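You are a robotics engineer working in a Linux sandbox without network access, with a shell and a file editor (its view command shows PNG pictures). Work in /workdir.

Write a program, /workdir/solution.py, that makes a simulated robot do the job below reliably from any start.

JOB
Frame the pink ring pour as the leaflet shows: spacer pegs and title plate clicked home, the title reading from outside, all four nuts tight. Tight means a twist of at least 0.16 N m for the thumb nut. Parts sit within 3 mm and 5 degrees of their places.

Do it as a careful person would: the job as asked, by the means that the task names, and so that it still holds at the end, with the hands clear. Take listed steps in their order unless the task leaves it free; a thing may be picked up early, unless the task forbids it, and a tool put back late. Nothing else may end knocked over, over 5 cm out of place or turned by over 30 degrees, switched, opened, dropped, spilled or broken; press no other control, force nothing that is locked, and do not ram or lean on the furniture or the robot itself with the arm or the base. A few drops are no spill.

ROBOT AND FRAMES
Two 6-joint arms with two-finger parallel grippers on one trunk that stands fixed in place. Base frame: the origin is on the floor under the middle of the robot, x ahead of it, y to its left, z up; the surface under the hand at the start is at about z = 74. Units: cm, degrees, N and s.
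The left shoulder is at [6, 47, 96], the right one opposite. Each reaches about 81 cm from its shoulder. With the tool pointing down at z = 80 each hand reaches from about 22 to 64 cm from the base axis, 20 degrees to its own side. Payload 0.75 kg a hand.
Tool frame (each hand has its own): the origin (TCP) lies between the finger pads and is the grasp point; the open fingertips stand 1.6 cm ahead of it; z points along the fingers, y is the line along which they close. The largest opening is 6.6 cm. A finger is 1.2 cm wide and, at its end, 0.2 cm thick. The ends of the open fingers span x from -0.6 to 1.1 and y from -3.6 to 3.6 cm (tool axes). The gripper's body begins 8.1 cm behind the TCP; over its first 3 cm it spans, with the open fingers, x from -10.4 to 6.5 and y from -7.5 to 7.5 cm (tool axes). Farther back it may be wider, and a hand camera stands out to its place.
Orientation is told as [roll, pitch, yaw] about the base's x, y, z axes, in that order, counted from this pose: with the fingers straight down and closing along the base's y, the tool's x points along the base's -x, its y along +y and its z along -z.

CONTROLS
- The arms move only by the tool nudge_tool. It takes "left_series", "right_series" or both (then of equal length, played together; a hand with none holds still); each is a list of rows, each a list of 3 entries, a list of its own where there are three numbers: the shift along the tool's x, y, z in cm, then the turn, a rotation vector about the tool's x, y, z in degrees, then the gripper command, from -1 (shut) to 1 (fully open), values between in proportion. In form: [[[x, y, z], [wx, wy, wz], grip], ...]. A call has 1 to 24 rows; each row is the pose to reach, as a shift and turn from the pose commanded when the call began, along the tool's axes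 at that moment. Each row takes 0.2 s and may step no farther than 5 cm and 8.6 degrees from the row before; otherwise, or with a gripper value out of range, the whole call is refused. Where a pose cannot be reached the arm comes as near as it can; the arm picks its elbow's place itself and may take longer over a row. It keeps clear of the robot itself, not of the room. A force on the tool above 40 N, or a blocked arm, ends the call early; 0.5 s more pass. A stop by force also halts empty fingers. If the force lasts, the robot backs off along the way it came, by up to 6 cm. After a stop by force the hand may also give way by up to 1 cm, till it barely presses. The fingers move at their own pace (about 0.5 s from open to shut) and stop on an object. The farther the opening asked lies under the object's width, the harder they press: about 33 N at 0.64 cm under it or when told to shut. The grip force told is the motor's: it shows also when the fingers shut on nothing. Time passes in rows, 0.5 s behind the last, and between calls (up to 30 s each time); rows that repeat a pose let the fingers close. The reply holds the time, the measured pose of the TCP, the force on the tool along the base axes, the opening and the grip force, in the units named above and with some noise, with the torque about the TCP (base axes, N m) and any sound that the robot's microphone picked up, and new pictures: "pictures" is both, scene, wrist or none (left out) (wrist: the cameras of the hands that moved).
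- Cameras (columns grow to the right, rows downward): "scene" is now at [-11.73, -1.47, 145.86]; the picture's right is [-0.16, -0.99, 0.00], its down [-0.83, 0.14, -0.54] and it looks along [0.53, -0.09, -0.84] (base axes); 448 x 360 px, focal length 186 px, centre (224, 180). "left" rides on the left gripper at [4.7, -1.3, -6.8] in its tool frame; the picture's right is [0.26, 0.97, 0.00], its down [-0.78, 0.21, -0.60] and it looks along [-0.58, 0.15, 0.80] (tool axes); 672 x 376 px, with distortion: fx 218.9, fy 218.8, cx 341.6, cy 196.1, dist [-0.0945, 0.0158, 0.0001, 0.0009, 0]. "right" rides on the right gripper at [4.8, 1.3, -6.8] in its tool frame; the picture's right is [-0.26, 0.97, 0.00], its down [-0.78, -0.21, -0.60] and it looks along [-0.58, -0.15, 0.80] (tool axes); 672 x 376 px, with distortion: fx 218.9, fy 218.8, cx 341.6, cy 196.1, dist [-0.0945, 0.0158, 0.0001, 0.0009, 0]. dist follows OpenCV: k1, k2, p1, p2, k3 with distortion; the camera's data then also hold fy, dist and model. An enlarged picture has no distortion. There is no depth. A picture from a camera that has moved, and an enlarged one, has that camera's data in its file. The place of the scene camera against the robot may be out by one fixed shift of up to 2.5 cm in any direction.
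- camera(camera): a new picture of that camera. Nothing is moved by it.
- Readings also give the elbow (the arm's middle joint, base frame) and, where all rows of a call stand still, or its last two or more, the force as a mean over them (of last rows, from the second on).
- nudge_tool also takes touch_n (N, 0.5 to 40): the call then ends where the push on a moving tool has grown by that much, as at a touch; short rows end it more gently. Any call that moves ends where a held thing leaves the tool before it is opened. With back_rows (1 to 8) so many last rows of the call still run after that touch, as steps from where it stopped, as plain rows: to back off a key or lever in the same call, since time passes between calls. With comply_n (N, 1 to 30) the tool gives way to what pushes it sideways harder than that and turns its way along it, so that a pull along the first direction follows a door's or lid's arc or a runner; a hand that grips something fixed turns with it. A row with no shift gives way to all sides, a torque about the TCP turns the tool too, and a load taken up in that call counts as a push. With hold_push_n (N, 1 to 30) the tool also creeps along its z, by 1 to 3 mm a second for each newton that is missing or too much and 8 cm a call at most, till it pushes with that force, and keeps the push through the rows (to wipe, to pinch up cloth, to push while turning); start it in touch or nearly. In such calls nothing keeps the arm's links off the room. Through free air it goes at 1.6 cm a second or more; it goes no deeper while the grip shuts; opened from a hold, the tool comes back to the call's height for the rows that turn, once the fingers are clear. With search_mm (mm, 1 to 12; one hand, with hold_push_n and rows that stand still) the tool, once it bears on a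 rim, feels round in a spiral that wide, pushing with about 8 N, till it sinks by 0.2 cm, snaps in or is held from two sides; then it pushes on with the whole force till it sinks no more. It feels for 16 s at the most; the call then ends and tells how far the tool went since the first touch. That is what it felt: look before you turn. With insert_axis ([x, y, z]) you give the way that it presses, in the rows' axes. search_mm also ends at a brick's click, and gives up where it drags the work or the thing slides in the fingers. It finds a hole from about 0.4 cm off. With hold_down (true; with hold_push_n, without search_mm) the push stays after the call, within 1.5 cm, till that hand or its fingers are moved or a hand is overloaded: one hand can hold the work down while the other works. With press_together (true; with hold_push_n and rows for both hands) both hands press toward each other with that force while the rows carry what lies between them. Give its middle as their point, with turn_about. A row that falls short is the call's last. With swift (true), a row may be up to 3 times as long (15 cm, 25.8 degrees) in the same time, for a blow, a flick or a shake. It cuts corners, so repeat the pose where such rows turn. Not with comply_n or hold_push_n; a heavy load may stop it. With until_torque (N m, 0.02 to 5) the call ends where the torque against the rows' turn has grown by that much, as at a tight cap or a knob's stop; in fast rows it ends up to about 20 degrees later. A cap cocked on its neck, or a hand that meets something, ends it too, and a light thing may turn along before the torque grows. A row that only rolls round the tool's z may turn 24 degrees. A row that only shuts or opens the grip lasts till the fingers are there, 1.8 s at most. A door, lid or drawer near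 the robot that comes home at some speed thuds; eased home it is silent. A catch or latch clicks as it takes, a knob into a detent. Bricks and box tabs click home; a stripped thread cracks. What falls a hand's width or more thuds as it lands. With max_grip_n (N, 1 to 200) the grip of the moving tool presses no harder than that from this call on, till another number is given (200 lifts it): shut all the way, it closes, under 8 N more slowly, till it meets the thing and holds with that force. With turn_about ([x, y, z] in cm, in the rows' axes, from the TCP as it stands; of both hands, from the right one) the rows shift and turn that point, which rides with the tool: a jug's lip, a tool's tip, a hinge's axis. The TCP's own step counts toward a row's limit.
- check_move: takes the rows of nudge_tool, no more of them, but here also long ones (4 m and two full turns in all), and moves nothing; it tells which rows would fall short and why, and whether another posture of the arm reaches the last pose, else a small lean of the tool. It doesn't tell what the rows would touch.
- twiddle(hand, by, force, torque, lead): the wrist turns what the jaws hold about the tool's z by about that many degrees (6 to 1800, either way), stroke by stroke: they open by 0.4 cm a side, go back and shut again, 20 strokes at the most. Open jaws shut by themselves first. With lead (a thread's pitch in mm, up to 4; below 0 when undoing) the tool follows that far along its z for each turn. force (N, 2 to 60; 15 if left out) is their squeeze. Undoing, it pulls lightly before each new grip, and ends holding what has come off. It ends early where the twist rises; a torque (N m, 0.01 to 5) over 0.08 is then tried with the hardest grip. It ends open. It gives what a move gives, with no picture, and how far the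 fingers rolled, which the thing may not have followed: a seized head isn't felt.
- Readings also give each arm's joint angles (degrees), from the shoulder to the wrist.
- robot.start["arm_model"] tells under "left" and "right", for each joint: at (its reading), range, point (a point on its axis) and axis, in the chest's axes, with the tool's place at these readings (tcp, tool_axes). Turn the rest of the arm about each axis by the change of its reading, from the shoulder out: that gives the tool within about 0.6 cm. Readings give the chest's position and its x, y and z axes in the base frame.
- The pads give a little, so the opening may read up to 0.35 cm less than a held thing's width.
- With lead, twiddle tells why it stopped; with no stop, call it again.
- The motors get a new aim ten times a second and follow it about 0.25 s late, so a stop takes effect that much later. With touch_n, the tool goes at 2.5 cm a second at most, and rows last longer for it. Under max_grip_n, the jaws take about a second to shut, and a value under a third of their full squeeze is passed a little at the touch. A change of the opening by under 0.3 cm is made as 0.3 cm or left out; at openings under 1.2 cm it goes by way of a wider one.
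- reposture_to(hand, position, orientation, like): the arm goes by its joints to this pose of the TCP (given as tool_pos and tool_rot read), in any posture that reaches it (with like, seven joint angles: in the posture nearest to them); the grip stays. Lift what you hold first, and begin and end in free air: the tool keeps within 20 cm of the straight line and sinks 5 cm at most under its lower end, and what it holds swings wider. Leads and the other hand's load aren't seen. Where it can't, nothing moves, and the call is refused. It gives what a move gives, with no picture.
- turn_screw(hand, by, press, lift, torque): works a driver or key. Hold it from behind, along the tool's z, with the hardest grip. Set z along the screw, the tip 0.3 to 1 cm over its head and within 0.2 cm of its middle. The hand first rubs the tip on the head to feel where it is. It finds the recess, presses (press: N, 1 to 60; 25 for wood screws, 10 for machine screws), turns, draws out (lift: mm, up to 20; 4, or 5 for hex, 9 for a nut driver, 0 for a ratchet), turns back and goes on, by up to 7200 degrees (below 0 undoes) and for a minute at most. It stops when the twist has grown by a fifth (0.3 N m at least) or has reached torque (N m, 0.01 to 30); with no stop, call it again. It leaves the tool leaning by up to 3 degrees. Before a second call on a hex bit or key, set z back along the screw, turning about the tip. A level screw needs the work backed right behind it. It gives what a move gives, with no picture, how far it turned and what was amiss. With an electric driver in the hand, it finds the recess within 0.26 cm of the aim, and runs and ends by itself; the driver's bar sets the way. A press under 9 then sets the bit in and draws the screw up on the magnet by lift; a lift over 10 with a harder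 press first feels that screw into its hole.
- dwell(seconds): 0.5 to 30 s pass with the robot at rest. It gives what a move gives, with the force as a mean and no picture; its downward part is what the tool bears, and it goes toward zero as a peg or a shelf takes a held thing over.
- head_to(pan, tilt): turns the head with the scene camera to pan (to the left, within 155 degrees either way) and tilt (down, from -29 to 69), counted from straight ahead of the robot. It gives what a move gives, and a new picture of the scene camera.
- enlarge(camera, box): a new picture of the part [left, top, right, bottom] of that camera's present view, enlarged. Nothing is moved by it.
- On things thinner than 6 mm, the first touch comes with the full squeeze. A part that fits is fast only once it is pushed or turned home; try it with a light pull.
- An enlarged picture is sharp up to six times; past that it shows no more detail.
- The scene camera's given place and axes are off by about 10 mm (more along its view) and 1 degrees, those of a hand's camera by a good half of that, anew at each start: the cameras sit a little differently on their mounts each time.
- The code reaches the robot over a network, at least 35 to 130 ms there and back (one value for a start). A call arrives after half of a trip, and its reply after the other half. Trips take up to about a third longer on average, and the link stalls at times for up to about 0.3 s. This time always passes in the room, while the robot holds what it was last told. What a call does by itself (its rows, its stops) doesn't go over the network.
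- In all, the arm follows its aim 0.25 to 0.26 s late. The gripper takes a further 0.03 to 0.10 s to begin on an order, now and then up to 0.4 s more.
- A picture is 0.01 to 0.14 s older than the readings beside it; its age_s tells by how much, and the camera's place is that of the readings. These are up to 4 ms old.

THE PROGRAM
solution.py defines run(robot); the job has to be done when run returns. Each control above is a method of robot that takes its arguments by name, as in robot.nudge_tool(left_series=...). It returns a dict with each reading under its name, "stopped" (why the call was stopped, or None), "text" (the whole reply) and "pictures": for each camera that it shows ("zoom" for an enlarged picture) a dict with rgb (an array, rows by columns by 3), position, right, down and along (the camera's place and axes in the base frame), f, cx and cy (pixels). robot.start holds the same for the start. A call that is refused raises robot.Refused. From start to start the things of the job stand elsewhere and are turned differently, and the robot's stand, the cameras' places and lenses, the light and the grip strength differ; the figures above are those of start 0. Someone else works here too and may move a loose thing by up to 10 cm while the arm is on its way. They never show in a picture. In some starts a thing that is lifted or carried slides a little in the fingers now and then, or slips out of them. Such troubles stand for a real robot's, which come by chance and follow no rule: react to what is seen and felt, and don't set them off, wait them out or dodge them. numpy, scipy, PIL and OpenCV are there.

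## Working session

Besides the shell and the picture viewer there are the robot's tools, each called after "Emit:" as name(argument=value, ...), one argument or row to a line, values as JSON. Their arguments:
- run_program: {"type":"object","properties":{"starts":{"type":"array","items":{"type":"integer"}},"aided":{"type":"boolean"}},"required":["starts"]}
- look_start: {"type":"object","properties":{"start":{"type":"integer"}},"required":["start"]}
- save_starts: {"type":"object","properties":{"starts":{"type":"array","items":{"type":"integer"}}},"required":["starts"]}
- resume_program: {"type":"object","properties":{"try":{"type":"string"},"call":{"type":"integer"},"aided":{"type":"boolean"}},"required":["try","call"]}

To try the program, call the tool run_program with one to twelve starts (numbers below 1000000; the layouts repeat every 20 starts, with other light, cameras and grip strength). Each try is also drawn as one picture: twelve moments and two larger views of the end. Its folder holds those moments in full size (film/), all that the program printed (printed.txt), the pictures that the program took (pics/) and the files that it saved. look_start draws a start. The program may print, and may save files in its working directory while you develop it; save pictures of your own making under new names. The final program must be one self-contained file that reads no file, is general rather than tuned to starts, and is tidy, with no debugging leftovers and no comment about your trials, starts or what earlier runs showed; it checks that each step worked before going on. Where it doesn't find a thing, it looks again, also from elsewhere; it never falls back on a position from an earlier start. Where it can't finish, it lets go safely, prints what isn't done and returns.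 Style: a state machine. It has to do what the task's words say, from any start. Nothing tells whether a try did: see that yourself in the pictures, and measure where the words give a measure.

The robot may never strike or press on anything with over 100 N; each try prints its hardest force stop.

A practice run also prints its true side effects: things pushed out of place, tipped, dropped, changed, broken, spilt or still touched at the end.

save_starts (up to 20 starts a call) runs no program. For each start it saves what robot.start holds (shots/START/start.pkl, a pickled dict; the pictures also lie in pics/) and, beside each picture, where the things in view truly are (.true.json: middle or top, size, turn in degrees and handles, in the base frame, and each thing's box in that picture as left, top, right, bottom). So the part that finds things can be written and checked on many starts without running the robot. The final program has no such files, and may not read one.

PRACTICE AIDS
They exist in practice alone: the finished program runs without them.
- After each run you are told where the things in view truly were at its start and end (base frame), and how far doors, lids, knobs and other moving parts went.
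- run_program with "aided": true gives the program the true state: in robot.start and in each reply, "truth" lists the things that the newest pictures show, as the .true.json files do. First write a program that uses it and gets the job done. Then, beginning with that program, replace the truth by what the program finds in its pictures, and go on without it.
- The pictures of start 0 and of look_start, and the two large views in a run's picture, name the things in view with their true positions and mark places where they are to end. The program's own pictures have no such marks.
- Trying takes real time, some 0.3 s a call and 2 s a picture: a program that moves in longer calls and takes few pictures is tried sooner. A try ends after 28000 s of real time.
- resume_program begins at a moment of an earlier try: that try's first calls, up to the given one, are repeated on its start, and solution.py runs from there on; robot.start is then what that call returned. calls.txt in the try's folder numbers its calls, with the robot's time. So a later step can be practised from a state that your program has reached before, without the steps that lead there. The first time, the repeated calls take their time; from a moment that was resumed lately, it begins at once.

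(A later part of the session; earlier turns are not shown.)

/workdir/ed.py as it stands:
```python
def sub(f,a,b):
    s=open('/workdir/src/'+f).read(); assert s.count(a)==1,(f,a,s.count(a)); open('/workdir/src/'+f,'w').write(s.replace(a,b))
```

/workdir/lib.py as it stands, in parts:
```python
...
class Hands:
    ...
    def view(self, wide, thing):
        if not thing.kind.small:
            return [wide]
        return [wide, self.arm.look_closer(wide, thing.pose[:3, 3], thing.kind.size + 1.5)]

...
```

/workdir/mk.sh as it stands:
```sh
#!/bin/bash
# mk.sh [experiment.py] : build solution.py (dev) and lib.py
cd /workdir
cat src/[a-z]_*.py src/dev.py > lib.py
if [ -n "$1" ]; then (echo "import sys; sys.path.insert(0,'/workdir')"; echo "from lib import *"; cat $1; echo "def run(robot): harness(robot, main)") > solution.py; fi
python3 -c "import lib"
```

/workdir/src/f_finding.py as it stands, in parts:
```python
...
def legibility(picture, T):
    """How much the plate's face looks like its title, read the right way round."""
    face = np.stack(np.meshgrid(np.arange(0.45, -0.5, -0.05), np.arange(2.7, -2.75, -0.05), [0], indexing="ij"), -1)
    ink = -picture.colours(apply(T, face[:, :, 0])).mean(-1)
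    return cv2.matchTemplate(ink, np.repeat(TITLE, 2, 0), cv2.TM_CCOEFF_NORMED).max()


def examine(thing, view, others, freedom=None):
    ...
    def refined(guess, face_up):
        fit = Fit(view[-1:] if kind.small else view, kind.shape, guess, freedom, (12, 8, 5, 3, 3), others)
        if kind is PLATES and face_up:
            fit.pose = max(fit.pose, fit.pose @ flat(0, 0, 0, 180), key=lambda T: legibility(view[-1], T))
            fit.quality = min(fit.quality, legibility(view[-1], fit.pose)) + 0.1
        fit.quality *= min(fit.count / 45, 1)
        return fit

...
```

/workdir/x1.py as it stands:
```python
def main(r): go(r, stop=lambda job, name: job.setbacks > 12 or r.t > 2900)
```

```bash
cd /workdir; cat src/i_turning.py src/j_fitting.py
```

```text
# ---------------------------------------------------------------------------- turning the frame

class Turner:
    """The frame's far side is out of reach, so the frame is turned on the board by one of its mounted rails."""

    def __init__(self, hands):
        self.hands, self.bench = hands, hands.bench
        self.dead_ends = []  # places of seats to which no part could be brought
        self.tried = []  # where the frame was to be brought since a seat was last filled

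    def seat_cost(self, seat, back, fetching):
        """How awkward it is to fill a seat while the frame lies at `back`. `fetching` has each arm's cost for that."""
        best = np.inf
        for arm, fetch in zip(self.hands.arms, fetching):
            if arm.stretch(back @ seat.pose @ holding(UP)) < 6:
                tools = [(cost, back @ seat.pose @ spin @ hold) for cost, _, hold in seat.kind.mounting
                         for spin in seat.kind.turns]
                best = min(best, fetch + min(cost + arm.strain(T) + arm.stretch(T) for cost, T in tools))
        return best

    def fetching(self, kind):
        """What it costs each arm to get a part of some kind, at worst by way of the other arm."""
        ways = [cheapest(self.hands.way(arm, thing, None, kind.mounting) for thing in self.bench.things(kind))
                for arm in self.hands.arms]
        return [min(way.cost / 2 if way else np.inf, 4 + kind.size / 8) for way in ways]

    def plan(self, seats):
        """The frame pose from which to fill the next of some seats, and that seat. A second one in reach counts too."""
        bench, options = self.bench, []
        fetching = {kind: self.fetching(kind) for kind in {seat.kind for seat in seats}}
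        stations = [bench.station(yaw_of(bench.home) + yaw) for yaw in range(0, 360, 15)]
        stations += [bench.drawn_out(T, *way) for T in stations for way in ((130, 8), (-130, 8), (-100, 14))]
        for back in [bench.back] + (stations + [bench.home] if self.handles() else []):
            costs = np.array([self.seat_cost(seat, back, fetching[seat.kind]) for seat in seats])
            costs += [4 * sum(near(back @ seat.pose, T, 2.5, 15) for T in self.dead_ends) for seat in seats]
            swing = wrap(yaw_of(back) - yaw_of(bench.back))
            effort = (back is not bench.back) * (2.5 + abs(swing) / 90 + 0.1 * (swing > 0) + distance(back, stations[0]) / 10
                                                 + 2 * sum(near(back, T, 2, 10) for T in self.tried))
            options.append((costs.min() + effort + np.minimum(np.sort(costs)[1:2], 4).sum() / 2, back, seats[costs.argmin()]))
        return min(options, key=lambda option: option[0])[1:]

    def handles(self):
        return [seat for seat in LOWER_SEATS + UPPER_SEATS if not self.bench.open_seats([seat])]

    def route(self, goal):
        """Poses of the frame, close together, from where it is to a goal."""
        start, poses = self.bench.back, []
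        stations = [self.bench.station(yaw_of(T)) for T in (start, goal)] if angle_between(start, goal) > 10 else []
        corners = [start] + [T for T in stations if not near(T, start, 2.2, 1)] + [goal]
        for a, b in zip(corners, corners[1:]):
            n = int(max(distance(a, b) / 0.7, angle_between(a, b) / 4)) + 1
            poses += [between(a, b, (i + 1) / n) for i in range(n)]
        return poses

    def in_the_way(self):
        """The things that the turning frame would hit, but for those that were looked for there in vain."""
        return [thing for thing in self.bench.loose if self.bench.sweep_gap(thing.kind, thing.pose) < 0.1
                and sum(distance(thing.pose, T @ shift(*TIP)) < 2.5 for T in self.hands.failures) < 2]

    def _best_grip(self, route):
        """The arm, the rail and the hold (in the frame's axes) that get farthest along a route, and how far that is."""
        bench, best = self.bench, (-np.inf, None)
        for seat in self.handles():
            if seat.kind is DRILLED_RAILS and not bench.open_seats([PLATE_SEAT]):
                holds = [hold for hold in seat.kind.holds if abs(apply(hold[2], TIP)[0]) > 4]
            else:
                holds = seat.kind.holds
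            grips = [(cost, seat.pose @ spin @ hold) for cost, _, hold in holds for spin in seat.kind.turns]
            for arm in self.hands.arms:
                costs = self.hands.costs(arm, [bench.back @ grip for _, grip in grips], 2.4, Thing(seat.kind, None))
                for (own_cost, grip), cost in zip(grips, costs):
                    n = 0
                    while cost < np.inf and n < len(route) and arm.slack(route[n] @ grip) > 9:
                        n += 1
                    score = 0.6 * n + 4 * (n == len(route)) - cost - own_cost / 2
                    if n > 1 and score > best[0]:
                        best = score, arm, seat, grip, n
        if best[1] is None:
            raise Setback("no hand can turn the frame")
        return best[1:]

    def _lead(self, poses):
        """Lead the gripped frame through a few poses. Tells whether it followed.

        The rail twists between the fingers, so the hold is taken afresh from where the head last saw the frame.
        """
        arm, bench = self.hands.arm, self.bench
        path = [T @ inverse(bench.back) @ arm.goal for T in poses]
        if min(map(arm.slack, path)) < 3:
            return False
        carried = inverse(arm.tool()) @ bench.back
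        arm.follow(path, rest=1)
        bench.back = levelled(arm.tool() @ carried, bench.home[2, 3])
        bench.watch(arm)
        return near(bench.back, poses[-1], 2.6, 12) and arm.width < 2.65

    def drag(self, goal):
        """Take the frame toward a goal, as far as one grip allows."""
        hands, bench, route = self.hands, self.bench, self.route(goal)
        arm, seat, grip, count = self._best_grip(route)
        hands.use(arm)
        arm.set_opening(2.4 + seat.kind.spare)
        hands.go(bench.back @ grip @ shift(z=-4))
        expected = bench.back
        bench.locate(arm, arm.look())
        if not near(expected, bench.back, 1.5, 5):
            return
        hands.grasp(bench.seen_back @ grip, 2.4, "rail")
        arm.move(shift(z=0.25) @ arm.goal)
        cuts = [0, *range(2, count, 4), count]
        if all(self._lead(route[a:b]) for a, b in zip(cuts, cuts[1:])):
            for _ in range(2):
                if not near(bench.back, route[count - 1], 0.6, 2.5):
                    self._lead([between(bench.back, route[count - 1], share) for share in (0.5, 1)])
        along = seat.pose[:3, 0]
        slip = (apply(inverse(bench.back) @ arm.tool(), TIP) - apply(grip, TIP)) @ along
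        arm.move(bench.back @ shift(*slip * along + seat.outward(0.45)) @ grip, 0.5, rest=1)
        arm.open_to(2.4 + seat.kind.spare)
        arm.withdraw(4)
        bench.watch(arm)


# ---------------------------------------------------------------------------- fitting the parts

TIGHT, SNUG = 0.22, 0.1  # N m
PITCH, STROKE, NUT_OPENING = 0.1, 138, 3.6
DRAWING_OUT = ((6.2, -0.3, 23, 0.3, 2), (7.2, -0.4, 26, 0.4, 0), (8.6, -0.3, 33, 0.4, 0), (9.6, 6.2, 33, 1.5, 0))


def edgewise(y, z, pitch, skew, width=WIDEST):
    """The tool pose that points at the picture's left edge and has its lower fingertip at (0, y, z)."""
    R = turn((pitch, 0, 0)) @ rot_z(skew) @ turn((90, 0, 0))
    return pose(R, np.array([0, y, z + 1.5 * R[2, 0]]) - R @ (TIP - [0, width / 2, 0]))


def propped(angle):
    """The picture with its left edge raised, and the rim of its right edge against the pegs' cones."""
    return shift(0, -5.45, 0) @ twist([0, 0, 0, angle, 0, 0]) @ shift(0, 5.55, 0)


class Fitter:
    """Puts each kind of part on its seat and makes it fast. `fast` tells whether the last one clicked or got tight."""

    def __init__(self, hands):
        self.hands, self.bench = hands, hands.bench
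        self.fast, self.torque, self.presses, self.skew = False, TIGHT, 0, 0

    def insert(self, place):
        """Bring the held part into its place on the frame. Tells whether it went in; if so, it has been let go."""
        self.fast, self.torque, self.presses = False, TIGHT, 0
        self.hands.arm.heard.clear()
        skills = {PEGS: self._insert_peg, PLATES: self._insert_plate, NUTS: self._start_nut, PAINTINGS: self._insert_painting}
        return skills.get(self.hands.thing.kind, self._insert_rail)(place)

    def measure(self, seat, wide):
        """Where the part on a seat is, in that seat's axes, as seen by a hand. None if it is not there."""
        hands, bench, kind = self.hands, self.bench, seat.kind
        thing = Thing(kind, bench.back @ seat.pose)
        overhead = bench.locate(hands.arm, wide, [thing.solid()])
        place = thing.pose = bench.seen_back @ seat.pose
        view = hands.view(wide, thing)
        if kind.small or kind is PAINTINGS:
            fit = examine(thing, view, bench.screens())
        else:
            fits = [Fit(view + overhead, kind.shape, shift(z=z) @ place, (0.1, 0.1, 0.3, 1, 2, 0.5), others=bench.screens())
                    for z in (0, 1.3)]
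            fit = best_fit(fits)
        if fit.quality < (SURE if kind.small else 0.5):
            return None
        return min((inverse(place) @ fit.pose @ spin for spin in kind.turns), key=lambda T: abs(yaw_of(T)))

    def judge(self, kind, seen):
        """Whether a part that was measured is caught on its seat, so that it can be made fast, and whether it is done."""
        if seen is None:
            return False, False
        off, height, tilt = distance(seen, np.eye(4)), seen[2, 3], tilt_of(seen)
        if not kind.small:
            return kind is PAINTINGS, off < 0.3 and height < 0.4 and (kind is not PAINTINGS or near(seen, np.eye(4), 1, 2.5))
        most_off, most_tilt = {PEGS: (0.22, 6.5), PLATES: (0.5, 15), NUTS: (1.1, 15)}[kind]
        caught = off < most_off and tilt < most_tilt and -0.4 < height < 1.2
        return caught, caught and self.fast and height < 0.28

    # pegs and plate

    def _click(self, point):
        """Push harder and harder, until the part snaps in."""
        arm = self.hands.arm
        for force in (5, 10, 14, 18, 22, 26):
            arm.push(-force * UP, point)
            self.fast = "snap" in " ".join(arm.heard)
            if self.fast:
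                break

    def _push_in(self, target, pins):
        """Feel the pins, whose tips are at a point of the held part, into their holes and click them home."""
        hands = self.hands
        hands.line_up(target, 1.05, pins)
        hands.bring(target, 0.75, 0.25)
        hands.arm.rub(0.22, 0.4)
        self._click(apply(hands.held, pins))
        if self.fast or hands.height_over(target) < 0.4:
            hands.let_go()
            return True
        hands.arm.push(np.zeros(3), rest=0)
        return False

    def _insert_peg(self, place):
        return self._push_in(self.hands.hover(place, 1.9)[0], (0, 0, -1.5))

    def _insert_plate(self, place):
        """The rail has play on its studs, so its holes are measured on their own."""
        hands, seat = self.hands, LOWER_SEATS[0].pose
        _, view = hands.hover(place, 2.4)
        rail = Fit(view, LOWER_RAIL[:1] + PLATE_HOLES, self.bench.seen_back @ seat, (0.05, 0.05, 0.01, 0.05, 0.05, 0.2),
                   (8, 5, 3, 3), [hands.thing.solid()])
        return self._push_in(rail.pose @ inverse(seat) @ place, (0, 0, -1.1))

    def _best_tool(self, tools, width, kind):
        """Choose an arm and one of some tool poses, each given with a cost of its own. Gives its index."""
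        hands = self.hands
        costs = np.array([hands.costs(arm, [T for _, T in tools], width, Thing(kind, None)) + [cost for cost, _ in tools]
                          + 2 * (arm is not hands.arm) for arm in hands.arms])
        if costs.min() == np.inf:
            raise Setback("no hand reaches that place on the frame")
        arm, index = np.unravel_index(costs.argmin(), costs.shape)
        hands.use(hands.arms[arm])
        return index

    def press(self, kind, seen):
        """Press the plate or a peg home with the fingertips. One that is pressed in full makes no second click."""
        width = 1.7 if kind is PEGS else 0
        tools = [(abs(tilt) / 8, levelled(seen, seen[2, 3]) @ holding((0, 0, abs(tilt) / 100), spin, tilt))
                 for spin in range(0, 360, 30) for tilt in range(-36, 37, 12)]
        goal, arm = tools[self._best_tool(tools, width, PLATES)][1], self.hands.arm
        arm.set_opening(width)
        arm.heard.clear()
        self.hands.go(shift(z=2) @ goal)
        arm.line_up(shift(z=0.25) @ goal)
        arm.move(shift(z=-0.3) @ goal, 0.25, rest=2)
        self._click(TIP)
        self.presses += 1
        self.fast |= self.presses > 1
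        arm.push(np.zeros(3), rest=0)
        arm.set_opening(3)
        arm.withdraw(7)

    # rails

    def _insert_rail(self, place):
        """Thread the rail onto its studs, and slide it down bearing outward, so that the laps pass each other."""
        hands = self.hands
        lap = hands.thing.kind.shape[1].low[2]
        top = STUD_TOP - lap
        target, _ = hands.hover(place, top + 1.3)
        hands.line_up(target, top + 0.25, (0, 0, lap), 0.25)
        if hands.feel_down(target, top - 0.7, True) > top - 0.5:
            return False
        outward = shift(*self.bench.back[:3, :3] @ unit(place[:3, 3]) * 0.4)
        hands.arm.move(outward @ hands.arm.goal)
        if hands.feel_down(outward @ target, top - 1.5, False) > top - 1.2 or self._has_tipped():
            return False
        if hands.feel_down(outward @ target, 0.15, False) > 0.45:
            return False
        hands.let_go()
        return True

    def _has_tipped(self):
        """Whether the held rail has tipped in the fingers, as it does when one end stays on the tip of its stud."""
        hands, thing, wide = self.hands, self.hands.thing, self.hands.arm.look()
        thing.pose, grip = wide.tool @ hands.held, shift(*apply(inverse(hands.held), TIP))
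        view = [wide] + self.bench.locate(hands.arm, wide, [thing.solid()])
        fit = best_fit(Fit(view, thing.kind.shape, thing.pose @ grip @ pose(rot_y(pitch)) @ inverse(grip),
                           (0.3, 0.1, 0.3, 0.4, 3, 1), (12, 8, 5, 3, 3), self.bench.screens()) for pitch in (0, -6, 6))
        tipped = fit.quality > 0.5 and tilt_of(fit.pose) > 3.5
        if tipped:
            hands.held = inverse(wide.tool) @ fit.pose
        return tipped

    # nuts

    def _start_nut(self, place):
        """Rub the nut about on its stud's tip until it sinks onto it, and give it a first half turn."""
        hands, arm = self.hands, self.hands.arm
        target, _ = hands.hover(place, 2.3)
        foot = np.array([0, 0, -1.2])
        hands.line_up(target, 1.4, foot)
        hands.bring(target, 1.0, 0.2)
        arm.rub(0.2, 0.55)
        for radius in (0.25, 0.4):
            if hands.height_over(target) > 0.68:
                miss = apply(target, foot) - apply(arm.tool() @ hands.held, foot)
                arm.shift_by_wrist(apply(hands.held, foot), miss * [1, 1, 0])
                arm.rub(radius, 0.05)
        if hands.height_over(target) > 0.72:
            return False
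        hold, room = inverse(target) @ arm.goal, 155 - arm.wrist_roll()
        arm.follow([target @ flat(0, 0, -PITCH * angle / 360, -angle) @ hold for angle in np.arange(0, min(room, 200), 8)], 1)
        hands.let_go()
        return True

    def tighten(self, nut, height):
        """Run a nut down stroke by stroke, from a height over its seat, and turn it slowly once it is snug."""
        hands, place = self.hands, levelled(nut, nut[2, 3] - height)
        tools = [(0, place @ flat(0, 0, 0.1, yaw) @ NUT_GRIP) for yaw in range(0, 360, 45)]
        goal, arm = tools[self._best_tool(tools, 2.0, NUTS)][1], hands.arm
        goal = goal @ flat(0, 0, 0, -arm.side * arm.joints_for(goal)[5])
        arm.set_opening(NUT_OPENING)
        hands.go(shift(z=2.2) @ goal)
        with hands.trying(goal):
            hands.reach_round(goal, NUTS.name)
        arm.relax()
        for _ in range(12):
            if height > 0.12:
                arm.roll_to(-STROKE)
            place, centred = self._centre_on_nut(place, height)
            if not centred:
                break
            start = arm.wrist_roll()
            hands.shut_on(2.0, NUTS.name)
            snug = arm.roll_to(STROKE, 23 if height > 0.3 else 11.5, until_torque=SNUG)
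            height = max(height - PITCH * (arm.wrist_roll() - start) / 360, 0.13)
            arm.open_to(NUT_OPENING)
            if snug:
                self._last_turn()
                break
        arm.withdraw()

    def _centre_on_nut(self, place, height):
        """Keep the open fingers round the nut, which takes the frame along if it is gripped askew."""
        arm = self.hands.arm
        fit = Fit([arm.look()], NUT, shift(z=height) @ place, (0.3, 0.3, 0.1, 1, 1, 0.1), (6, 4, 3, 2))
        if fit.quality > 0.6:
            place = flat(*fit.pose[:2, 3], place[2, 3])
        grip = np.array([0, 0, 1.2])
        miss = (place[:3, 3] - apply(arm.tool(), grip)) * [1, 1, 0]
        if 0.1 < np.linalg.norm(miss) < 0.6:
            arm.shift_by_wrist(grip, miss)
        over_rail = apply(arm.tool(), TIP)[2] - place[2, 3] + 1.2
        return place, np.linalg.norm(miss) < 0.6 and 0.1 < over_rail < 0.75

    def _last_turn(self):
        arm = self.hands.arm
        if arm.wrist_roll() > 60:
            arm.roll_to(60)
        self.hands.shut_on(2.0, NUTS.name)
        torque, self.torque = self.torque, max(self.torque - 0.015, 0.19)
        self.fast = arm.roll_to(arm.wrist_roll() + 39, 3, until_torque=torque)
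        arm.open_to(NUT_OPENING)

    # the picture

    def _best_skew(self, arm, origin):
        """How far askew the hand must come so as to reach both the picture and its place."""
        place = self.bench.back @ PAINTING_SEAT.pose
        ways = [(origin, (9.8, 1.6, 21)), (origin, (5.2, -0.9, 20))] + [(place, way[:3]) for way in DRAWING_OUT]
        return max((0, 5, 10, 15), key=lambda skew: min(9, *(arm.slack(T @ edgewise(*way, skew)) for T, way in ways)))

    def take_painting(self, thing):
        """The picture is wider than the hand opens, so the left hand takes it by its edge, from the side."""
        hands, arm = self.hands, self.hands.arms[0]
        arm.set_opening(WIDEST)
        fit = examine(thing, [hands.look_from(apply(thing.pose, (0, 2, 1.8)), 12, [arm])], ())
        if fit.quality < 0.6:
            hands.failures.append(arm.goal)
            raise Setback("the picture is not where it was seen")
        T = thing.pose = levelled(fit.pose, fit.pose[2, 3])
        skew = self.skew = self._best_skew(arm, T)
        arm.travel(T @ edgewise(9.8, 1.6, 21, skew), CARRY_HEIGHT + 2.5, rest=2)
        arm.line_up(T @ edgewise(9.2, -0.85, 20, skew), TIP - [0, WIDEST / 2, 0], tolerance=0.2, spin_tolerance=3)
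        arm.move(T @ edgewise(5.2, -0.9, 20, skew), 0.8, rest=2)
        for width in (5.2, 3.8, 2.6, 0):
            arm.open_to(width)
        if abs(arm.width - 1.75) > 0.4:
            raise Setback("the fingers missed the picture")
        hands.lift(thing, inverse(edgewise(4.85, 0.9, 0, skew, 0)), shift(z=4.8) @ arm.goal)

    def _insert_painting(self, place):
        target, _ = self.hands.hover(place @ propped(19), 4.4)
        self.hands.line_up(target, 1.3, (0, -5.55, 0), 0.8)
        self.lay_painting(target @ inverse(propped(19)))
        return True

    def lay_painting(self, place):
        """Set the picture's right edge down, lower its left edge, and draw the lower finger out from under it."""
        hands, arm = self.hands, self.hands.arm
        hands.bring(place @ propped(19), 0, 0.3)
        lower, higher = (apply(place @ propped(angle), (0, 5.5, 0.9)) for angle in (12, 19))
        arm.move(shift(*lower - higher) @ arm.goal, 0.3, rest=2)
        hands.thing = None
        for width in (2.4, 3.2, 4.2, 5.4, WIDEST):
            arm.open_to(width)
        for y, z, pitch, step, rest in DRAWING_OUT:
            arm.move(place @ edgewise(y, z, pitch, self.skew), step, rest)

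    def nudge_painting(self, seen):
        """Push the edge that stands out most to its place, so that the picture drops over the cones."""
        place, pushes = self.bench.seen_back @ PAINTING_SEAT.pose, []
        for side in (flat(0, 0, 0, yaw) for yaw in range(0, 360, 90)):
            for point in ((7.6, -4.5, 0), (7.6, 0, 0), (7.6, 4.5, 0)):
                excess, _, rise = apply(inverse(place @ side) @ seen @ side, point) - point
                pushes += [(abs(tilt) / 12 + abs(point[1]) / 20 - 12 * excess, excess, place @ side,
                            holding((7.75, point[1], max(rise, 0) + 0.9), spin, tilt))
                           for spin in (-90, 90) for tilt in (-24, -12, 0, 12, 24)]
        _, excess, side, touch = pushes[self._best_tool([(cost, side @ touch) for cost, _, side, touch in pushes], 0, PLATES)]
        arm, start = self.hands.arm, side @ shift(excess + 0.7) @ touch
        arm.set_opening(0)
        self.hands.go(shift(z=3) @ start)
        arm.line_up(start, tolerance=0.15, spin_tolerance=4)
        arm.move(side @ shift(-0.15) @ touch, 0.15, rest=3)
        arm.move(side @ shift(0.6) @ touch, 0.4)
        arm.withdraw()
```

```bash
cd /workdir; cat src/k_job.py; cat an29.py
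```

```text
# ---------------------------------------------------------------------------- the state machine

class Job:
    """Each state is a method that does one step, checks it, and returns the next state."""

    MOST_STEPS, MOST_SETBACKS = 400, 40

    def __init__(self, robot):
        self.robot, self.overview = robot, Overview(robot)
        self.arms = Arm(robot, "left"), Arm(robot, "right")
        self.bench = self.hands = self.turner = self.fitter = None
        self.seat = None  # the seat that is being filled
        self.place = None  # where on the frame the held part is to go
        self.placed = False  # whether a part lies on the seat, not yet found to be fast
        self.seen = None  # how that part was last seen, in the seat's axes
        self.origin = None  # where the picture was taken from
        self.station = None  # where the frame is being brought
        self.steps = self.setbacks = self.tries = self.doubts = self.searches = self.homeward = 0

    def run(self, state):
        while state and self.steps < self.MOST_STEPS and self.setbacks < self.MOST_SETBACKS:
            state = self.step(state)
        self.finish()

    def step(self, state):
        self.steps += 1
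        try:
            return state()
        except (Setback, self.robot.Refused) as setback:
            print(f"{state.__name__}: {setback}")
            self.setbacks += 1
            return self.recover if self.bench else self.prepare

    # getting ready

    def prepare(self):
        """Find the frame back, and learn from it where the hands truly are."""
        for arm in self.arms:
            arm.resync()
            arm.park()
        pan, tilt = HEAD_AIMS[self.setbacks % len(HEAD_AIMS)]
        self.robot.head_to(pan=pan, tilt=tilt)
        first = self.overview.find_back()
        calibration = Calibration(self.arms, first)
        for arm in self.arms:
            used = calibration.learn(arm)
            arm.park()
            if used < 5:
                raise Setback(f"the {arm.name} hand hardly sees the frame back")
        last = self.overview.find_back()
        if np.linalg.norm(np.subtract(*self.overview.wide.pixels([first[:3, 3], last[:3, 3]]))) > 0.6:
            raise Setback("the frame back has moved")
        self.bench = Bench(self.overview, calibration.back, last)
        self.hands = Hands(self.arms, self.bench)
        self.turner, self.fitter = Turner(self.hands), Fitter(self.hands)
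        return self.survey

    def survey(self):
        for arm in self.arms:
            arm.park()
        self.bench.survey()
        return self.choose

    def search(self):
        """A part is missing: look again with the head, and then over the whole board with the hands."""
        bench, self.searches = self.bench, self.searches + 1
        if self.searches > 4:
            return None
        self.survey()
        points = [apply(bench.board, (x + 2 * self.searches, side * y, 0))
                  for x, side in ((-15, 1), (-2, -1)) for y in range(-30, 31, 12)]
        if self.seat:
            points.insert(0, apply(bench.back @ self.seat.pose, (0, 0, -2)))
        for point in points:
            if self.missing():
                self.hands.look_for(self.missing(), point)
        return self.choose

    # deciding

    def due(self):
        """The open seats of the leaflet's present step."""
        return next(filter(None, map(self.bench.open_seats, STEPS)), [])

    def missing(self):
        """The kinds of which fewer parts are known than that step needs."""
        kinds = [seat.kind for seat in self.due()]
        return {kind for kind in kinds if len(self.bench.things(kind)) < kinds.count(kind)}

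    def choose(self):
        self.tries = 0
        if any(not self.searches or not self.bench.things(kind) for kind in self.missing()):
            return self.search
        if any(thing.has_fallen() for thing in self.bench.loose):
            return self.stand_up
        if PAINTING_SEAT in self.due():
            self.seat = PAINTING_SEAT
            return self.take_painting
        if self.due():
            self.station, self.seat = self.turner.plan(self.due())
            return self.take if self.station is self.bench.back else self.make_room
        self.station, self.homeward = self.bench.home, self.homeward + 1
        return None if near(self.bench.back, self.station, 4, 25) or self.homeward > 2 else self.turn_frame

    # moving the frame and the parts about

    def make_room(self):
        """Put aside what the turning frame would hit."""
        self.survey()
        for thing in self.turner.in_the_way():
            _, spot = self.hands.best_spot(thing)
            if spot is not None:
                return self.shift_to(thing, spot, self.make_room)
        return self.turn_frame

    def turn_frame(self):
        self.tries += 1
        self.turner.drag(self.station)
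        if self.tries < 6 and not near(self.bench.back, self.station, 0.8 + 0.5 * self.tries, 3 + 3 * self.tries):
            return self.turn_frame
        self.turner.tried.append(self.station)
        return self.choose

    def stand_up(self):
        """Swing a part that has fallen over toward upright, and let it settle."""
        hands, thing = self.hands, next(thing for thing in self.bench.loose if thing.has_fallen())
        way = hands.best_righting(thing)
        if way is None:
            thing.remembered = False
            hands.failures.append(thing.pose @ holding((0, 0, 0)))
            raise Setback(f"no hand reaches the fallen {thing.kind.name}")
        target = hands.fetch(thing, way.target, thing.kind.rolling)
        if target is None:
            return self.choose
        hands.set_down(target)
        thing.remembered = thing.has_fallen()
        return self.survey

    def relay(self):
        """No hand can bring a part to the seat from where it lies, so one is first put where a hand can."""
        place = self.bench.back @ self.seat.pose
        options = [(*self.hands.best_spot(thing, place), thing) for thing in self.bench.things(self.seat.kind)]
        _, spot, thing = min(options, key=lambda option: option[0])
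        if spot is None:
            self.turner.dead_ends.append(place)
            for thing in self.bench.things(self.seat.kind):
                self.hands.inspect(thing)
            raise Setback(f"no {thing.kind.name} can be brought to its seat")
        return self.shift_to(thing, spot, self.take)

    def shift_to(self, thing, spot, then):
        target = self.hands.fetch(thing, spot, thing.kind.holds)
        if target is None:
            self.hands.failures.append(thing.pose @ holding((0, 0, 0)))
            return self.choose
        self.hands.set_down(target)
        return then

    # filling a seat

    def take(self):
        hands, kind = self.hands, self.seat.kind
        place = self.bench.back @ self.seat.pose
        ways = [hands.best_way(thing, place, kind.mounting) for thing in self.bench.things(kind)]
        way = cheapest(way for way in ways if way and self.bench.is_over_frame(way.thing)) or cheapest(ways)
        if way is None:
            return self.relay
        target = hands.fetch(way.thing, place, kind.mounting)
        if target is None:
            return self.choose
        self.place, self.tries = inverse(self.bench.back) @ target, 0
        return self.insert

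    def take_painting(self):
        thing = self.bench.things(PAINTINGS)[0]
        self.fitter.take_painting(thing)
        self.place, self.origin = self.seat.pose, thing.pose
        return self.insert

    def insert(self):
        self.placed, self.tries = True, self.tries + 1
        if self.fitter.insert(self.place):
            self.tries = 0
            return self.verify
        if self.tries < 3:
            return self.insert
        self.hands.failures.append(self.hands.arm.goal)
        self.placed = False
        raise Setback(f"the {self.seat.kind.name} does not go in")

    def verify(self):
        """Look at the seat, and tell from what is seen and what was felt whether it is done."""
        hands, bench, seat, kind = self.hands, self.bench, self.seat, self.seat.kind
        middle = (bench.back @ seat.pose)[:3, 3]
        in_view = self.tries == 0 and kind is not PAINTINGS and distance(hands.arm.goal, pose(None, middle)) < 9
        wide = hands.arm.look() if in_view else hands.look_from(middle, 7 if kind.small else 13)
        self.seen, self.tries = self.fitter.measure(seat, wide), self.tries + 1
        caught, done = self.fitter.judge(kind, self.seen)
        self.doubts = 0 if caught else self.doubts + 1
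        if done:
            bench.fill(seat)
            self.placed, self.searches, self.doubts, self.turner.tried = False, 0, 0, []
            return self.choose
        if caught and self.tries < 12:
            return self.fasten
        if not caught and self.doubts < (3 if self.seen is None else 2):
            hands.failures.append(hands.arm.goal)
            return self.verify
        self.placed, self.doubts = False, 0
        if self.seen is None:
            raise Setback(f"the {kind.name} is not on its seat")
        if kind is PAINTINGS or kind is NUTS and caught and self.seen[2, 3] < 0.6:
            return None
        bench.loose.append(Thing(kind, bench.seen_back @ seat.pose @ self.seen, True))
        return self.choose

    def fasten(self):
        kind, seen = self.seat.kind, self.bench.seen_back @ self.seat.pose @ self.seen
        if kind is NUTS:
            self.fitter.tighten(seen, self.seen[2, 3])
        elif kind is PAINTINGS:
            self.fitter.nudge_painting(seen)
        else:
            self.fitter.press(kind, seen)
        return self.verify

    # setbacks and the end

    def recover(self):
        """Get the hand clear and empty, and find out how things stand."""
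        self.empty_hand()
        return self.verify if self.placed else self.survey

    def empty_hand(self):
        """A held part is put back on the board, unless it may be caught on its seat."""
        hands, arm = self.hands, self.hands.arm
        thing, hands.thing = hands.thing, None
        if thing and self.placed:
            away = np.linalg.norm((inverse(self.bench.back @ self.seat.pose) @ arm.tool() @ hands.held)[:3, 3])
            thing, self.placed = thing if away > 1.1 else None, away < 4
        if thing is None or arm.width < 0.8:
            if arm.tool()[2, 3] < CARRY_HEIGHT - 2:
                arm.open_to(WIDEST if tilt_of(arm.goal) < 125 else arm.width + 0.8)
                arm.withdraw()
            arm.resync()
            return
        arm.move(shift(z=4) @ arm.goal, 0.8, rest=2)
        arm.resync()
        hands.thing, self.placed = thing, False
        if thing.kind is PAINTINGS:
            hands.carry(self.origin @ propped(19), 1.5)
            self.fitter.lay_painting(shift(z=-0.4) @ self.origin)
        else:
            hands.put_down()

    def finish(self):
        for _ in range(3):
            try:
                if self.bench:
                    self.empty_hand()
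                for arm in self.arms:
                    arm.park()
                break
            except (Setback, self.robot.Refused) as setback:
                print(f"finish: {setback}")
        undone = [seat.kind.name for seat in (self.bench.open_seats(SEATS) if self.bench else SEATS)]
        print("Not done: " + ", ".join(undone) + "." if undone else "The picture is framed.")


def run(robot):
    job = Job(robot)
    job.run(job.prepare)
from an28 import *
import lib,io,contextlib
kind=KINDS[sys.argv[1]]
for folder in sys.argv[2:]:
    res=[]
    for n,view,job,q,p,was in views_of(folder,kind.name):
        if was[4]>60: continue
        T=flat(*was[:4]); th=Thing(kind,T)
        with contextlib.redirect_stdout(io.StringIO()): f=examine(th,view,job.bench.screens())
        res.append('%d:%.2f>%.2f/%.0f'%(n,q,f.quality,tilt_of(f.pose)))
    print(folder,' '.join(res))
```

```bash
cd /workdir; ls runs | tr '\n' ' '; cat an28.py; cat src/dev.py
```

```text
002_start1 003_start1 004_start1 005_start1 006_start1 007_start1 008_start0 009_start0 010_start1 010_start12 010_start18 010_start2 010_start4 010_start8 011_start2 012_start2 013_start18 013_start2 013_start4 014_start10 014_start2 015_start2 016_start2 017_start2 018_start0 018_start1 018_start2 018_start3 018_start4 018_start5 018_start6 018_start7 018_start8 018_start9 019_start10 019_start11 019_start12 019_start13 019_start14 019_start15 019_start16 019_start17 019_start18 019_start19 020_start8 021_start8 022_start8 023_start1 023_start2 023_start8 024_start8 025_start8 026_start8 027_start8 028_start8 029_start8 030_start8 031_start8 032_start8 033_start8 034_start0 034_start2 034_start6 034_start8 035_start20 035_start21 035_start22 035_start24 035_start25 035_start26 035_start29 035_start30 035_start34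 035_start35 035_start37 035_start38 036_start23 036_start27 036_start28 036_start31 036_start32 036_start33 036_start36 036_start39 036_start42 036_start45 036_start55 036_start58 037_start33 038_start33 039_start39 040_start39 041_start0 041_start2 041_start6 041_start8 042_start0 042_start2 042_start7 043_start33 044_start33 045_start33 046_start33 from an12 import *
import re
def views_of(folder,pattern):
    """every examine of a run: (n, view, job, printed pose)"""
    r=Replay('runs/'+folder); cks=sorted(glob.glob('runs/%s/ck_*.pkl'%folder)); out=[]
    for l in open('runs/%s/out.txt'%folder):
        m=re.match(r'  examine (.*) #(\d+) q ([\d.]+) \[(.*?)\] \(was \[(.*?)\]',l)
        if not m or m.group(1)!=pattern: continue
        n=int(m.group(2)); ck=[c for c in cks if int(c.split('ck_')[1][:4])<n][-1]
        job=pickle.load(open(ck,'rb'))[2]
        r.seek(n); z=r.get(r.i); i=r.i-1
        while r.log[i][1]!='camera' or r.log[i][2]['camera']=='scene': i-=1
        e=r.get(i); name=r.log[i][2]['camera']; arm=[a for a in job.arms if a.name==name][0]
        arm.width=[x for x in r.log[:i] if name+'_width' in x[3]][-1][3][name+'_width']
        if 'zoom' not in z['pictures']: continue
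        out.append((n,[arm._picture(e['pictures'][name]),arm._picture(z['pictures']['zoom'])],job,float(m.group(3)),np.array(m.group(4).split(),float),np.array(m.group(5).split(),float)))
    return out
if __name__=='__main__':
    import lib
    ex=lib.examine
    V=[]
    for s,ns in ((0,(127,130,160,58)),(2,(115,119)),(6,(76,79,132,157)),(8,(98,101,193,197,264,58))):
        for n,view,job,q,p,was in views_of('041_start%d'%s,'spacer peg'):
            if n in ns:
                if p[4]>60:
                    fits=[Fit(view[1:],PEG,slide_to_edges(view[1],PEG,pose(lean(a,135),p[:3]),40,(),False),(1,1,1,15,15,.1),(12,8,5,3,3)) for a in range(0,360,30)]
                else: fits=[Fit(view[1:],PEG,pose(lean(a,p[4]),p[:3]),(1,1,1,15,15,.1),(12,8,5,3,3)) for a in range(0,360,60)]
                f=best_fit(fits); V.append([view[1],f.pose]); print(s,n,q,round(f.quality,2),P(f.pose))
    def fn(t=.8,r0=.7,h0=.3,h1=1.1,r1=.2,pl=1.5,pr=.3):
        return [Cone((0,0),(-t,0),1.3,LIGHT,40),Cone((0,0),(0,h0),r0,None,12,(True,False),0),Cone((0,0),(h0,h1),(r0,r1),None,14,(False,True),.2),Cone((0,0),(-pl,-t),pr,None,14)]
    par,fits=shape_fit(V,fn,dict(t=.8,r0=.7,h0=.3,h1=1.1,r1=.2,pl=1.4,pr=.3),rounds=6,free=(.5,.5,.5,8,8,.1))
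    print([P(f.pose)[[2,4]] for f in fits])
    ims=[]
    for f in fits:
        im=overlay(f,0,2); c=(f.outlines[0].pixels.mean(0)*2).astype(int); im=cv2.copyMakeBorder(im,200,200,200,200,0); ims.append(im[c[1]:c[1]+400,c[0]:c[0]+400])
    sheet(ims,6,sc=.8)
# ======== development harness (not part of the final program)
import pickle, os, sys, time, traceback, json, glob
np.set_printoptions(precision=2, suppress=True, linewidth=200)
class Recorder:
    def __init__(s, robot):
        s._r = robot; s.start = robot.start; s.Refused = robot.Refused; s.log = []; s.n = 0; s.t = 0; s.truth = {}
        s._rec('start', {}, robot.start)
    def _rec(s, name, k, r):
        e = {a: v for a, v in r.items() if a != 'pictures'}
        e['pictures'] = {c: {a: v for a, v in p.items() if a != 'rgb'} for c, p in (r.get('pictures') or {}).items()}
        s.t = r.get('time_s', s.t); s.log.append((s.n, name, k, e))
    def __getattr__(s, name):
        if name.startswith('_'): raise AttributeError(name)
        f = getattr(s._r, name)
        def g(**k):
            s.n += 1
            try: r = f(**k)
            except s.Refused as e:
                s.log.append((s.n, name, k, {'refused': str(e)})); raise
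            s._rec(name, k, r)
            x = [l for l in r.get('text', '').split('\n') if l and not l.startswith(('left_', 'right_', 'chest', 'head pan', 'time_s', 'left joints', 'right joints', 'taken', 'truth', 'stops so far'))]
            if x and name not in ('camera', 'enlarge'): print('    #%d %.0fs %s: %s' % (s.n, s.t, name, ' | '.join(x)[:400]))
            return r
        return g
    def __reduce__(s): return (dict, ())
    def save(s): pickle.dump(s.log, open('log.pkl', 'wb'))
class Replay:
    class Refused(Exception): pass
    def __init__(s, folder):
        s.folder = folder; s.log = pickle.load(open(folder + '/log.pkl', 'rb')); s.i = 0; s.n = s.log[0][0]; s.t = 0
        have = sorted({int(os.path.basename(f).split('_')[0]) for f in glob.glob(folder + '/pics/*.png')} - {0}); want = [e[0] for e in s.log[1:] if e[3].get('pictures')]
        s.num = dict(zip(want[::-1], have[::-1])); s.start = s.get(0)
    def get(s, i):
        n, name, k, e = s.log[i]
        if 'refused' in e: raise s.Refused(e['refused'])
        e = dict(e); s.t = e.get('time_s', s.t)
        fs = {c: '%s/pics/%03d_%s.png' % (s.folder, s.num.get(n, 0), c) for c in e['pictures']}
        e['pictures'] = {c: dict(p, rgb=np.ascontiguousarray(cv2.imread(fs[c])[..., ::-1])) for c, p in e['pictures'].items() if os.path.exists(fs[c])}
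        return e
    def seek(s, n): s.i = [e[0] for e in s.log].index(n); s.n = n
    def __getattr__(s, name):
        if name.startswith('_'): raise AttributeError(name)
        def g(**k):
            s.i += 1; s.n += 1
            if s.i >= len(s.log) or s.log[s.i][1] != name: raise SystemExit('replay diverges at call %d: %s' % (s.n, name))
            return s.get(s.i)
        return g
    def __reduce__(s): return (dict, ())
    def save(s): pass
def overlay(fit, k=0, sc=1):
    o = fit.outlines[k]; a = sum(len(x.points) for x in fit.outlines[:k]); m = fit.matched[a:a + len(o.points)]
    im = cv2.resize(o.picture.rgb[..., ::-1].copy(), None, fx=sc, fy=sc, interpolation=cv2.INTER_CUBIC)
    for (u, v), g in zip(o.picture.pixels(apply(fit.pose, o.points)), m):
        cv2.circle(im, (int((u + .5) * sc * 16 - 8), int((v + .5) * sc * 16 - 8)), 14, (0, 255, 0) if g else (255, 0, 255), -1, cv2.LINE_AA, 4)
    return im
def drawn(picture, items, sc=1):
    im = cv2.resize(picture.rgb[..., ::-1].copy(), None, fx=sc, fy=sc, interpolation=cv2.INTER_CUBIC)
    for shape, T in items:
        for u, v in Outline(picture, shape, T).pixels:
            cv2.circle(im, (int((u + .5) * sc * 16 - 8), int((v + .5) * sc * 16 - 8)), 14, (0, 255, 0), -1, cv2.LINE_AA, 4)
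    return im
def sheet(ims, cols, path='/workdir/v/a.png', sc=1):
    H = max(i.shape[0] for i in ims); W = max(i.shape[1] for i in ims); rows = -(-len(ims) // cols)
    out = np.zeros((rows * H, cols * W, 3), np.uint8)
    for k, i in enumerate(ims): out[k // cols * H:k // cols * H + i.shape[0], k % cols * W:k % cols * W + i.shape[1]] = i
    cv2.imwrite(path, out if sc == 1 else cv2.resize(out, None, fx=sc, fy=sc, interpolation=cv2.INTER_AREA))
def P(T): return np.r_[T[:3, 3], yaw_of(T), tilt_of(T)]
def attach(job, r):
    job.robot = job.overview.robot = r
    for a in job.arms: a.robot = r
def checkpoint(job, tag=''):
    r = job.robot
    if isinstance(r, Recorder): pickle.dump((r.n, r.t, job), open('ck_%04d_%s.pkl' % (r.n, tag), 'wb')); r.save()
    print('== #%d %.0fs %s' % (r.n, r.t, tag))
def restore(r, folder, n):
    n, t, job = pickle.load(open(sorted(glob.glob('/workdir/runs/%s/ck_%04d_*.pkl' % (folder, n)))[-1], 'rb'))
    attach(job, r)
    if isinstance(r, Recorder): r.n = n; r.log[0] = (n,) + r.log[0][1:]
    return job
def truths(name, start):
    return [t for t in json.load(open('/workdir/shots/%d/pics/000_scene.true.json' % (start % 20)))['things'] if t['name'] == name]
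def this_start(): return int(os.getcwd().split('start')[-1].split('_')[0])
def harness(robot, main):
    r = Recorder(robot); keep = sys.stdout; sys.stdout = open('out.txt', 'w', buffering=1)
    try: main(r)
    except Exception: traceback.print_exc(file=sys.stdout); print('CRASH', traceback.format_exc()[-300:], file=keep)
    finally: r.save(); sys.stdout = keep
def revive(p): p.smooth = cv2.GaussianBlur(p.rgb.astype(np.float32), (0, 0), 0.7); return p
def shape_fit(views, fn, par, rounds=5, reaches=(10, 6, 4, 3), free=(.5, .5, .5, 5, 5, 5)):
    keys = list(par); par = dict(par)
    for k in range(rounds):
        H = np.eye(len(keys)); g = np.zeros(len(keys)); fits = []
        for v in views:
            fit = Fit([v[0]], fn(**par), v[1], free, reaches); v[1] = T = fit.pose; fits.append(fit)
            if not fit.outlines: continue
            o = fit.outlines[0]; eye = apply(inverse(T), v[0].camera[:3, 3]); r = o.misses(T); pts = o.points; J = []
            for key in keys:
                Q = np.concatenate([p.edges(eye) for p in fn(**dict(par, **{key: par[key] + 1e-4}))])[:, :3]
                if len(Q) == len(o.kept): o.points = Q[o.kept]; J.append((o.misses(T) - r) / 1e-4); o.points = pts
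                else: J.append(0 * r)
            J = np.stack(J, 1); J[abs(J) > 500] = 0; K = np.stack([(o.misses(T @ twist(e * 1e-3)) - r) / 1e-3 for e in np.eye(6)], 1)
            w = (o.weights / (1 + (r / (3 if k < rounds - 2 else 1.2)) ** 2) ** 2)[:, None]; M = np.linalg.inv(K.T @ (K * w) + np.diag(1 / np.array(free) ** 2)); C = J.T @ (K * w)
            H += J.T @ (J * w) - C @ M @ C.T; g += J.T @ (w[:, 0] * r) - C @ M @ (K.T @ (w[:, 0] * r))
        for key, x in zip(keys, np.clip(-np.linalg.solve(H, g), -.1, .1)): par[key] += x
    print({k: round(float(v), 3) for k, v in par.items()}, np.array([f.quality for f in fits]))
    return par, fits
def keep(name, im):
    cv2.imwrite(name + '.jpg', im)
def say(a, tag=''):
    T = a.tool(); print('  %-10s #%d tip %s miss %s rot %s F %s w %.2f' % (tag, a.robot.n, apply(T, TIP), apply(T, TIP) - apply(a.goal, TIP), turn_of(T @ inverse(a.goal)), a.force, a.width))

KINDS={k.name:k for k in (PEGS,NUTS,PLATES,DRILLED_RAILS,LOWER_RAILS,UPPER_RAILS,PAINTINGS)}
def kind_named(n): return KINDS[n]
Kind.__reduce__=lambda k:(kind_named,(k.name,))
Picture.__getstate__=lambda p:{k:v for k,v in p.__dict__.items() if k!='smooth'}
def _set(p,d): p.__dict__.update(d); revive(p)
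Picture.__setstate__=_set
def seat_numbered(i): return SEATS[i]
Seat.__reduce__=lambda s:(seat_numbered,(SEATS.index(s),))
NOW={'r':None,'draw':True}
def _n(): return NOW['r'].n if NOW['r'] is not None else -1
def _keepfit(fit,tag):
    if NOW['draw'] and fit.outlines and isinstance(NOW['r'],Recorder):
        ims=[overlay(fit,k) for k in range(len(fit.outlines))]
        for k,im in enumerate(ims): cv2.imwrite('f_%04d_%s%d.jpg'%(_n(),tag,k),im)
def _wrap(owner,name,after):
    f=getattr(owner,name) if not isinstance(owner,dict) else owner[name]
    def g(*a,**k):
        t=time.process_time(); res=f(*a,**k); after(res,time.process_time()-t,*a,**k); return res
    g.__name__=name
    if isinstance(owner,dict): owner[name]=g
    else: setattr(owner,name,g)
def _ex(fit,t,thing,view,*a,**k):
    print('  examine %s #%d q %.2f %s (was %s) %.1fs'%(thing.kind.name,_n(),fit.quality,P(fit.pose),P(thing.pose),t)); _keepfit(fit,'ex')
def _wa(res,t,b,*a,**k): print('  watch #%d %s %s %.1fs'%(_n(),res is not None,P(b.back),t))
def _lo(res,t,b,arm,wide,*a,**k):
    print('  locate #%d %s d %s'%(_n(),P(b.seen_back),twist_of(inverse(b.back)@b.seen_back)))
def _fd(res,t,h,target,until,rubbing): print('    feel_down #%d until %.2f -> %.2f F %s'%(_n(),until,res,h.arm.force))
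def _ru(res,t,a,radius,sink): print('    rub #%d r %.2f tip %s F %s'%(_n(),radius,apply(a.tool(),TIP),a.force))
def _le(res,t,tu,poses): print('    lead #%d %s want %s w %.2f F %s'%(_n(),res,P(poses[-1]),tu.hands.arm.width,tu.hands.arm.force))
def _cn(res,t,f,place,height):
    a=f.hands.arm; print('    centre #%d h %.2f nut %s moved %s miss %s over %.2f %s'%(_n(),height,res[0][:3,3],(res[0]-place)[:2,3],(res[0][:3,3]-apply(a.tool(),(0,0,1.2)))[:2],apply(a.tool(),TIP)[2]-place[2,3]+1.2,res[1]))
def _ch(res,t,h,view):
    print('  held #%d %s %s w %.2f'%(_n(),res,twist_of(h.held),h.arm.width))
    if NOW['draw'] and isinstance(NOW['r'],Recorder):
        for k,v in enumerate(view[-1:] if h.thing.kind.small else view): cv2.imwrite('f_%04d_held%d.jpg'%(_n(),k),drawn(v,[h.thing.solid()]))
def _me(res,t,f,seat,wide): print('  measured #%d %s %s fast %s'%(_n(),seat.kind.name,None if res is None else P(res),f.fast))
def _sv(res,t,b):
    print('  survey %.1fs'%t,'; '.join('%s %s'%(x.kind.name,P(x.pose)[[0,1,3]].round(1)) for x in b.loose))
def _pl(res,t,tu,seats): print('  plan %.1fs back %s seat %d stay %s'%(t,P(res[0]),SEATS.index(res[1]),res[0] is tu.bench.back))
def _gr(res,t,h,goal,width,name): say(h.arm,'grasp '+h.arm.name)
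def _lu(res,t,h,target,height,*a,**k): say(h.arm,'lineup %.2f'%h.height_over(target))
def _br(res,t,h,target,height,*a,**k): print('    bring #%d h %.2f -> %.2f F %s'%(_n(),height,h.height_over(target),h.arm.force))
def _ro(res,t,a,angle,*b,**k): print('    roll #%d %.0f j6 %.0f z %.2f w %.2f %s'%(_n(),angle,a.joints[5],a.tool()[2,3],a.width,a.stopped or ''))
def _bs(res,t,h,thing,place=None): print('  best_spot %.1fs %s %.2f %s'%(t,thing.kind.name,res[0],None if res[1] is None else P(res[1])))
def _bg(res,t,tu,route): print('  grip %.1fs %s %s n %d/%d'%(t,res[0].name,apply(res[2],TIP),res[3],len(route)))
def _cl(res,t,c,arm): print('  learned %s %d offsets %s back %s'%(arm.name,res,arm.offsets,P(c.back)))
_wrap(globals(),'examine',_ex); _wrap(Bench,'watch',_wa); _wrap(Bench,'locate',_lo); _wrap(Hands,'feel_down',_fd); _wrap(Arm,'rub',_ru); _wrap(Turner,'_lead',_le); _wrap(Fitter,'_centre_on_nut',_cn); _wrap(Hands,'check_hold',_ch); _wrap(Fitter,'measure',_me); _wrap(Bench,'survey',_sv)
_wrap(Turner,'plan',_pl); _wrap(Hands,'grasp',_gr); _wrap(Hands,'line_up',_lu); _wrap(Hands,'bring',_br); _wrap(Arm,'roll_to',_ro); _wrap(Hands,'best_spot',_bs)
_wrap(Turner,'_best_grip',_bg); _wrap(Calibration,'learn',_cl)
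_bf=best_fit
def best_fit(fits):
    f=_bf(fits); NOW['fit']=f; return f
def _ht(res,t,f):
    fit=NOW['fit']; print('    tipped #%d %s q %.2f tilt %.1f rel %s'%(_n(),res,fit.quality,tilt_of(fit.pose),twist_of(inverse(f.hands.thing.pose)@fit.pose))); _keepfit(fit,'tip')
_wrap(Fitter,'_has_tipped',_ht)
class Stop(Exception): pass
_step=Job.step
def _dev_step(job,state):
    NOW['r']=job.robot; job.state_name=state.__name__
    checkpoint(job,state.__name__)
    if NOW.get('stop') and NOW['stop'](job,state.__name__): raise Stop()
    return _step(job,state)
Job.step=_dev_step
def go(r,stop=None):
    """Run the job from the start, or from the checkpoint whose readings match robot.start."""
    NOW['stop']=stop; NOW['r']=r; t=r.start.get('time_s',0); job=None; state='prepare'
    if t>0:
        for f in sorted(glob.glob('/workdir/runs/%s_start%d/ck_*.pkl'%(NOW.get('from','*'),this_start())))[::-1]:
            try: n,tt,j=pickle.load(open(f,'rb'))
            except Exception: continue
            if n==NOW.get('ck') or (not NOW.get('ck') and abs(tt-t)<0.051 and abs(j.arms[0].width-r.start['left_width'])<0.03):
                job=j; attach(job,r); r.n=n; r.log[0]=(n,)+r.log[0][1:]; state=job.state_name; print('resumed from',f); break
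        assert job, 'no checkpoint at %s'%t
    else: job=Job(r)
    try: job.run(getattr(job,state))
    except Stop: print('stopped')
    print('END steps %d setbacks %d t %.0f filled %d'%(job.steps,job.setbacks,r.t,len(job.bench.filled) if job.bench else 0))
    print('END steps %d setbacks %d t %.0f filled %d'%(job.steps,job.setbacks,r.t,len(job.bench.filled) if job.bench else 0),file=sys.__stdout__)
    return job
```

```bash
cd /workdir; python3 - <<'E'
from ed import sub
sub('f_finding.py','fit.quality = min(fit.quality, legibility(view[-1], fit.pose)) + 0.1','fit.quality *= np.clip(legibility(view[-1], fit.pose) / 0.65, 0, 1) ** 2')
E
./mk.sh x1.py; (time python3 an29.py "title plate" 036_start23 036_start27 036_start28 036_start31 036_start32 036_start33) > /tmp/o1 2>&1 & (cd /workdir; sleep 3; python3 an29.py "title plate" 036_start36 036_start39 036_start42 036_start45 036_start55 036_start58 > /tmp/o2 2>&1); wait; cat /tmp/o1 /tmp/o2; cat x8.py
```

```text
036_start23 910:0.90>0.99/39 914:0.89>1.00/40 949:0.88>1.00/2 964:0.85>1.00/0
036_start27 1071:0.88>1.00/2 1075:0.86>1.00/1 1175:0.87>0.94/8 1179:0.90>0.99/8 1206:0.88>1.00/1
036_start28 954:0.87>1.00/1 985:0.88>1.00/1 1006:0.88>0.96/1
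036_start31 965:0.94>1.00/1 996:0.94>1.00/1 1017:0.81>1.00/1 1021:0.85>1.00/1
036_start32 908:0.90>1.00/2 946:0.87>1.00/1 963:0.82>0.97/1
036_start33 934:0.88>0.95/6 967:0.90>0.93/0 982:0.91>1.00/2

real	0m4.908s
user	0m4.900s
sys	0m0.108s
036_start36 945:0.90>0.98/5 980:0.80>1.00/1 999:0.90>0.99/2
036_start39 1019:0.87>0.93/1 1048:0.87>0.99/1 1063:0.83>0.99/1
036_start42 991:0.92>0.99/40 994:0.91>1.00/40 1027:0.86>1.00/3 1046:0.91>1.00/2
036_start45 1122:0.89>0.93/1 1125:0.89>1.00/1 1161:0.90>1.00/1
036_start55 268:0.89>1.00/13 1036:0.88>1.00/1 1062:0.85>0.99/1
036_start58 1055:0.86>0.82/40 1059:0.90>1.00/37 1093:0.84>0.99/1 1108:0.84>0.99/1
def main(r):
    job=Job(r); NOW['r']=r
    job.step(job.prepare); job.step(job.survey)
    h,b=job.hands,job.bench
    rng=np.random.default_rng(this_start())
    PL=lambda: b.things(PLATES)
    for k in range(7):
        if r.t>900: break
        try:
            if not PL(): job.survey()
            if not PL(): print('NO PLATE'); break
            th=PL()[0]
            if th.has_fallen():
                print('STAND',P(th.pose),file=sys.__stdout__); job.stand_up(); job.survey(); continue
            h.fetch(th,None,th.kind.holds)
            if h.thing is None:
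                h.inspect(th); print('seen',P(th.pose),file=sys.__stdout__); continue
            print('TOOK',P(th.pose),file=sys.__stdout__)
            if k>2: h.put_down(); break
            a=h.arm; spot=b.board@shift(-14,np.clip(apply(inverse(b.board),a.goal[:3,3])[1],-8,8)+rng.uniform(4,6))
            T=a.goal.copy(); T[:2,3]=spot[:2,3]; T[2,3]=84; T=T@twist([0,0,0,*rng.uniform(-15,15,2),0])
            a.travel(T,84); a.open_to(a.width+1); h.thing=None; a.withdraw(); job.survey()
        except Setback as s:
            print('setback',s,file=sys.__stdout__); job.recover(); job.survey()
```

```bash
cd /workdir; ./mk.sh x8.py
```

```text
(no output)
```

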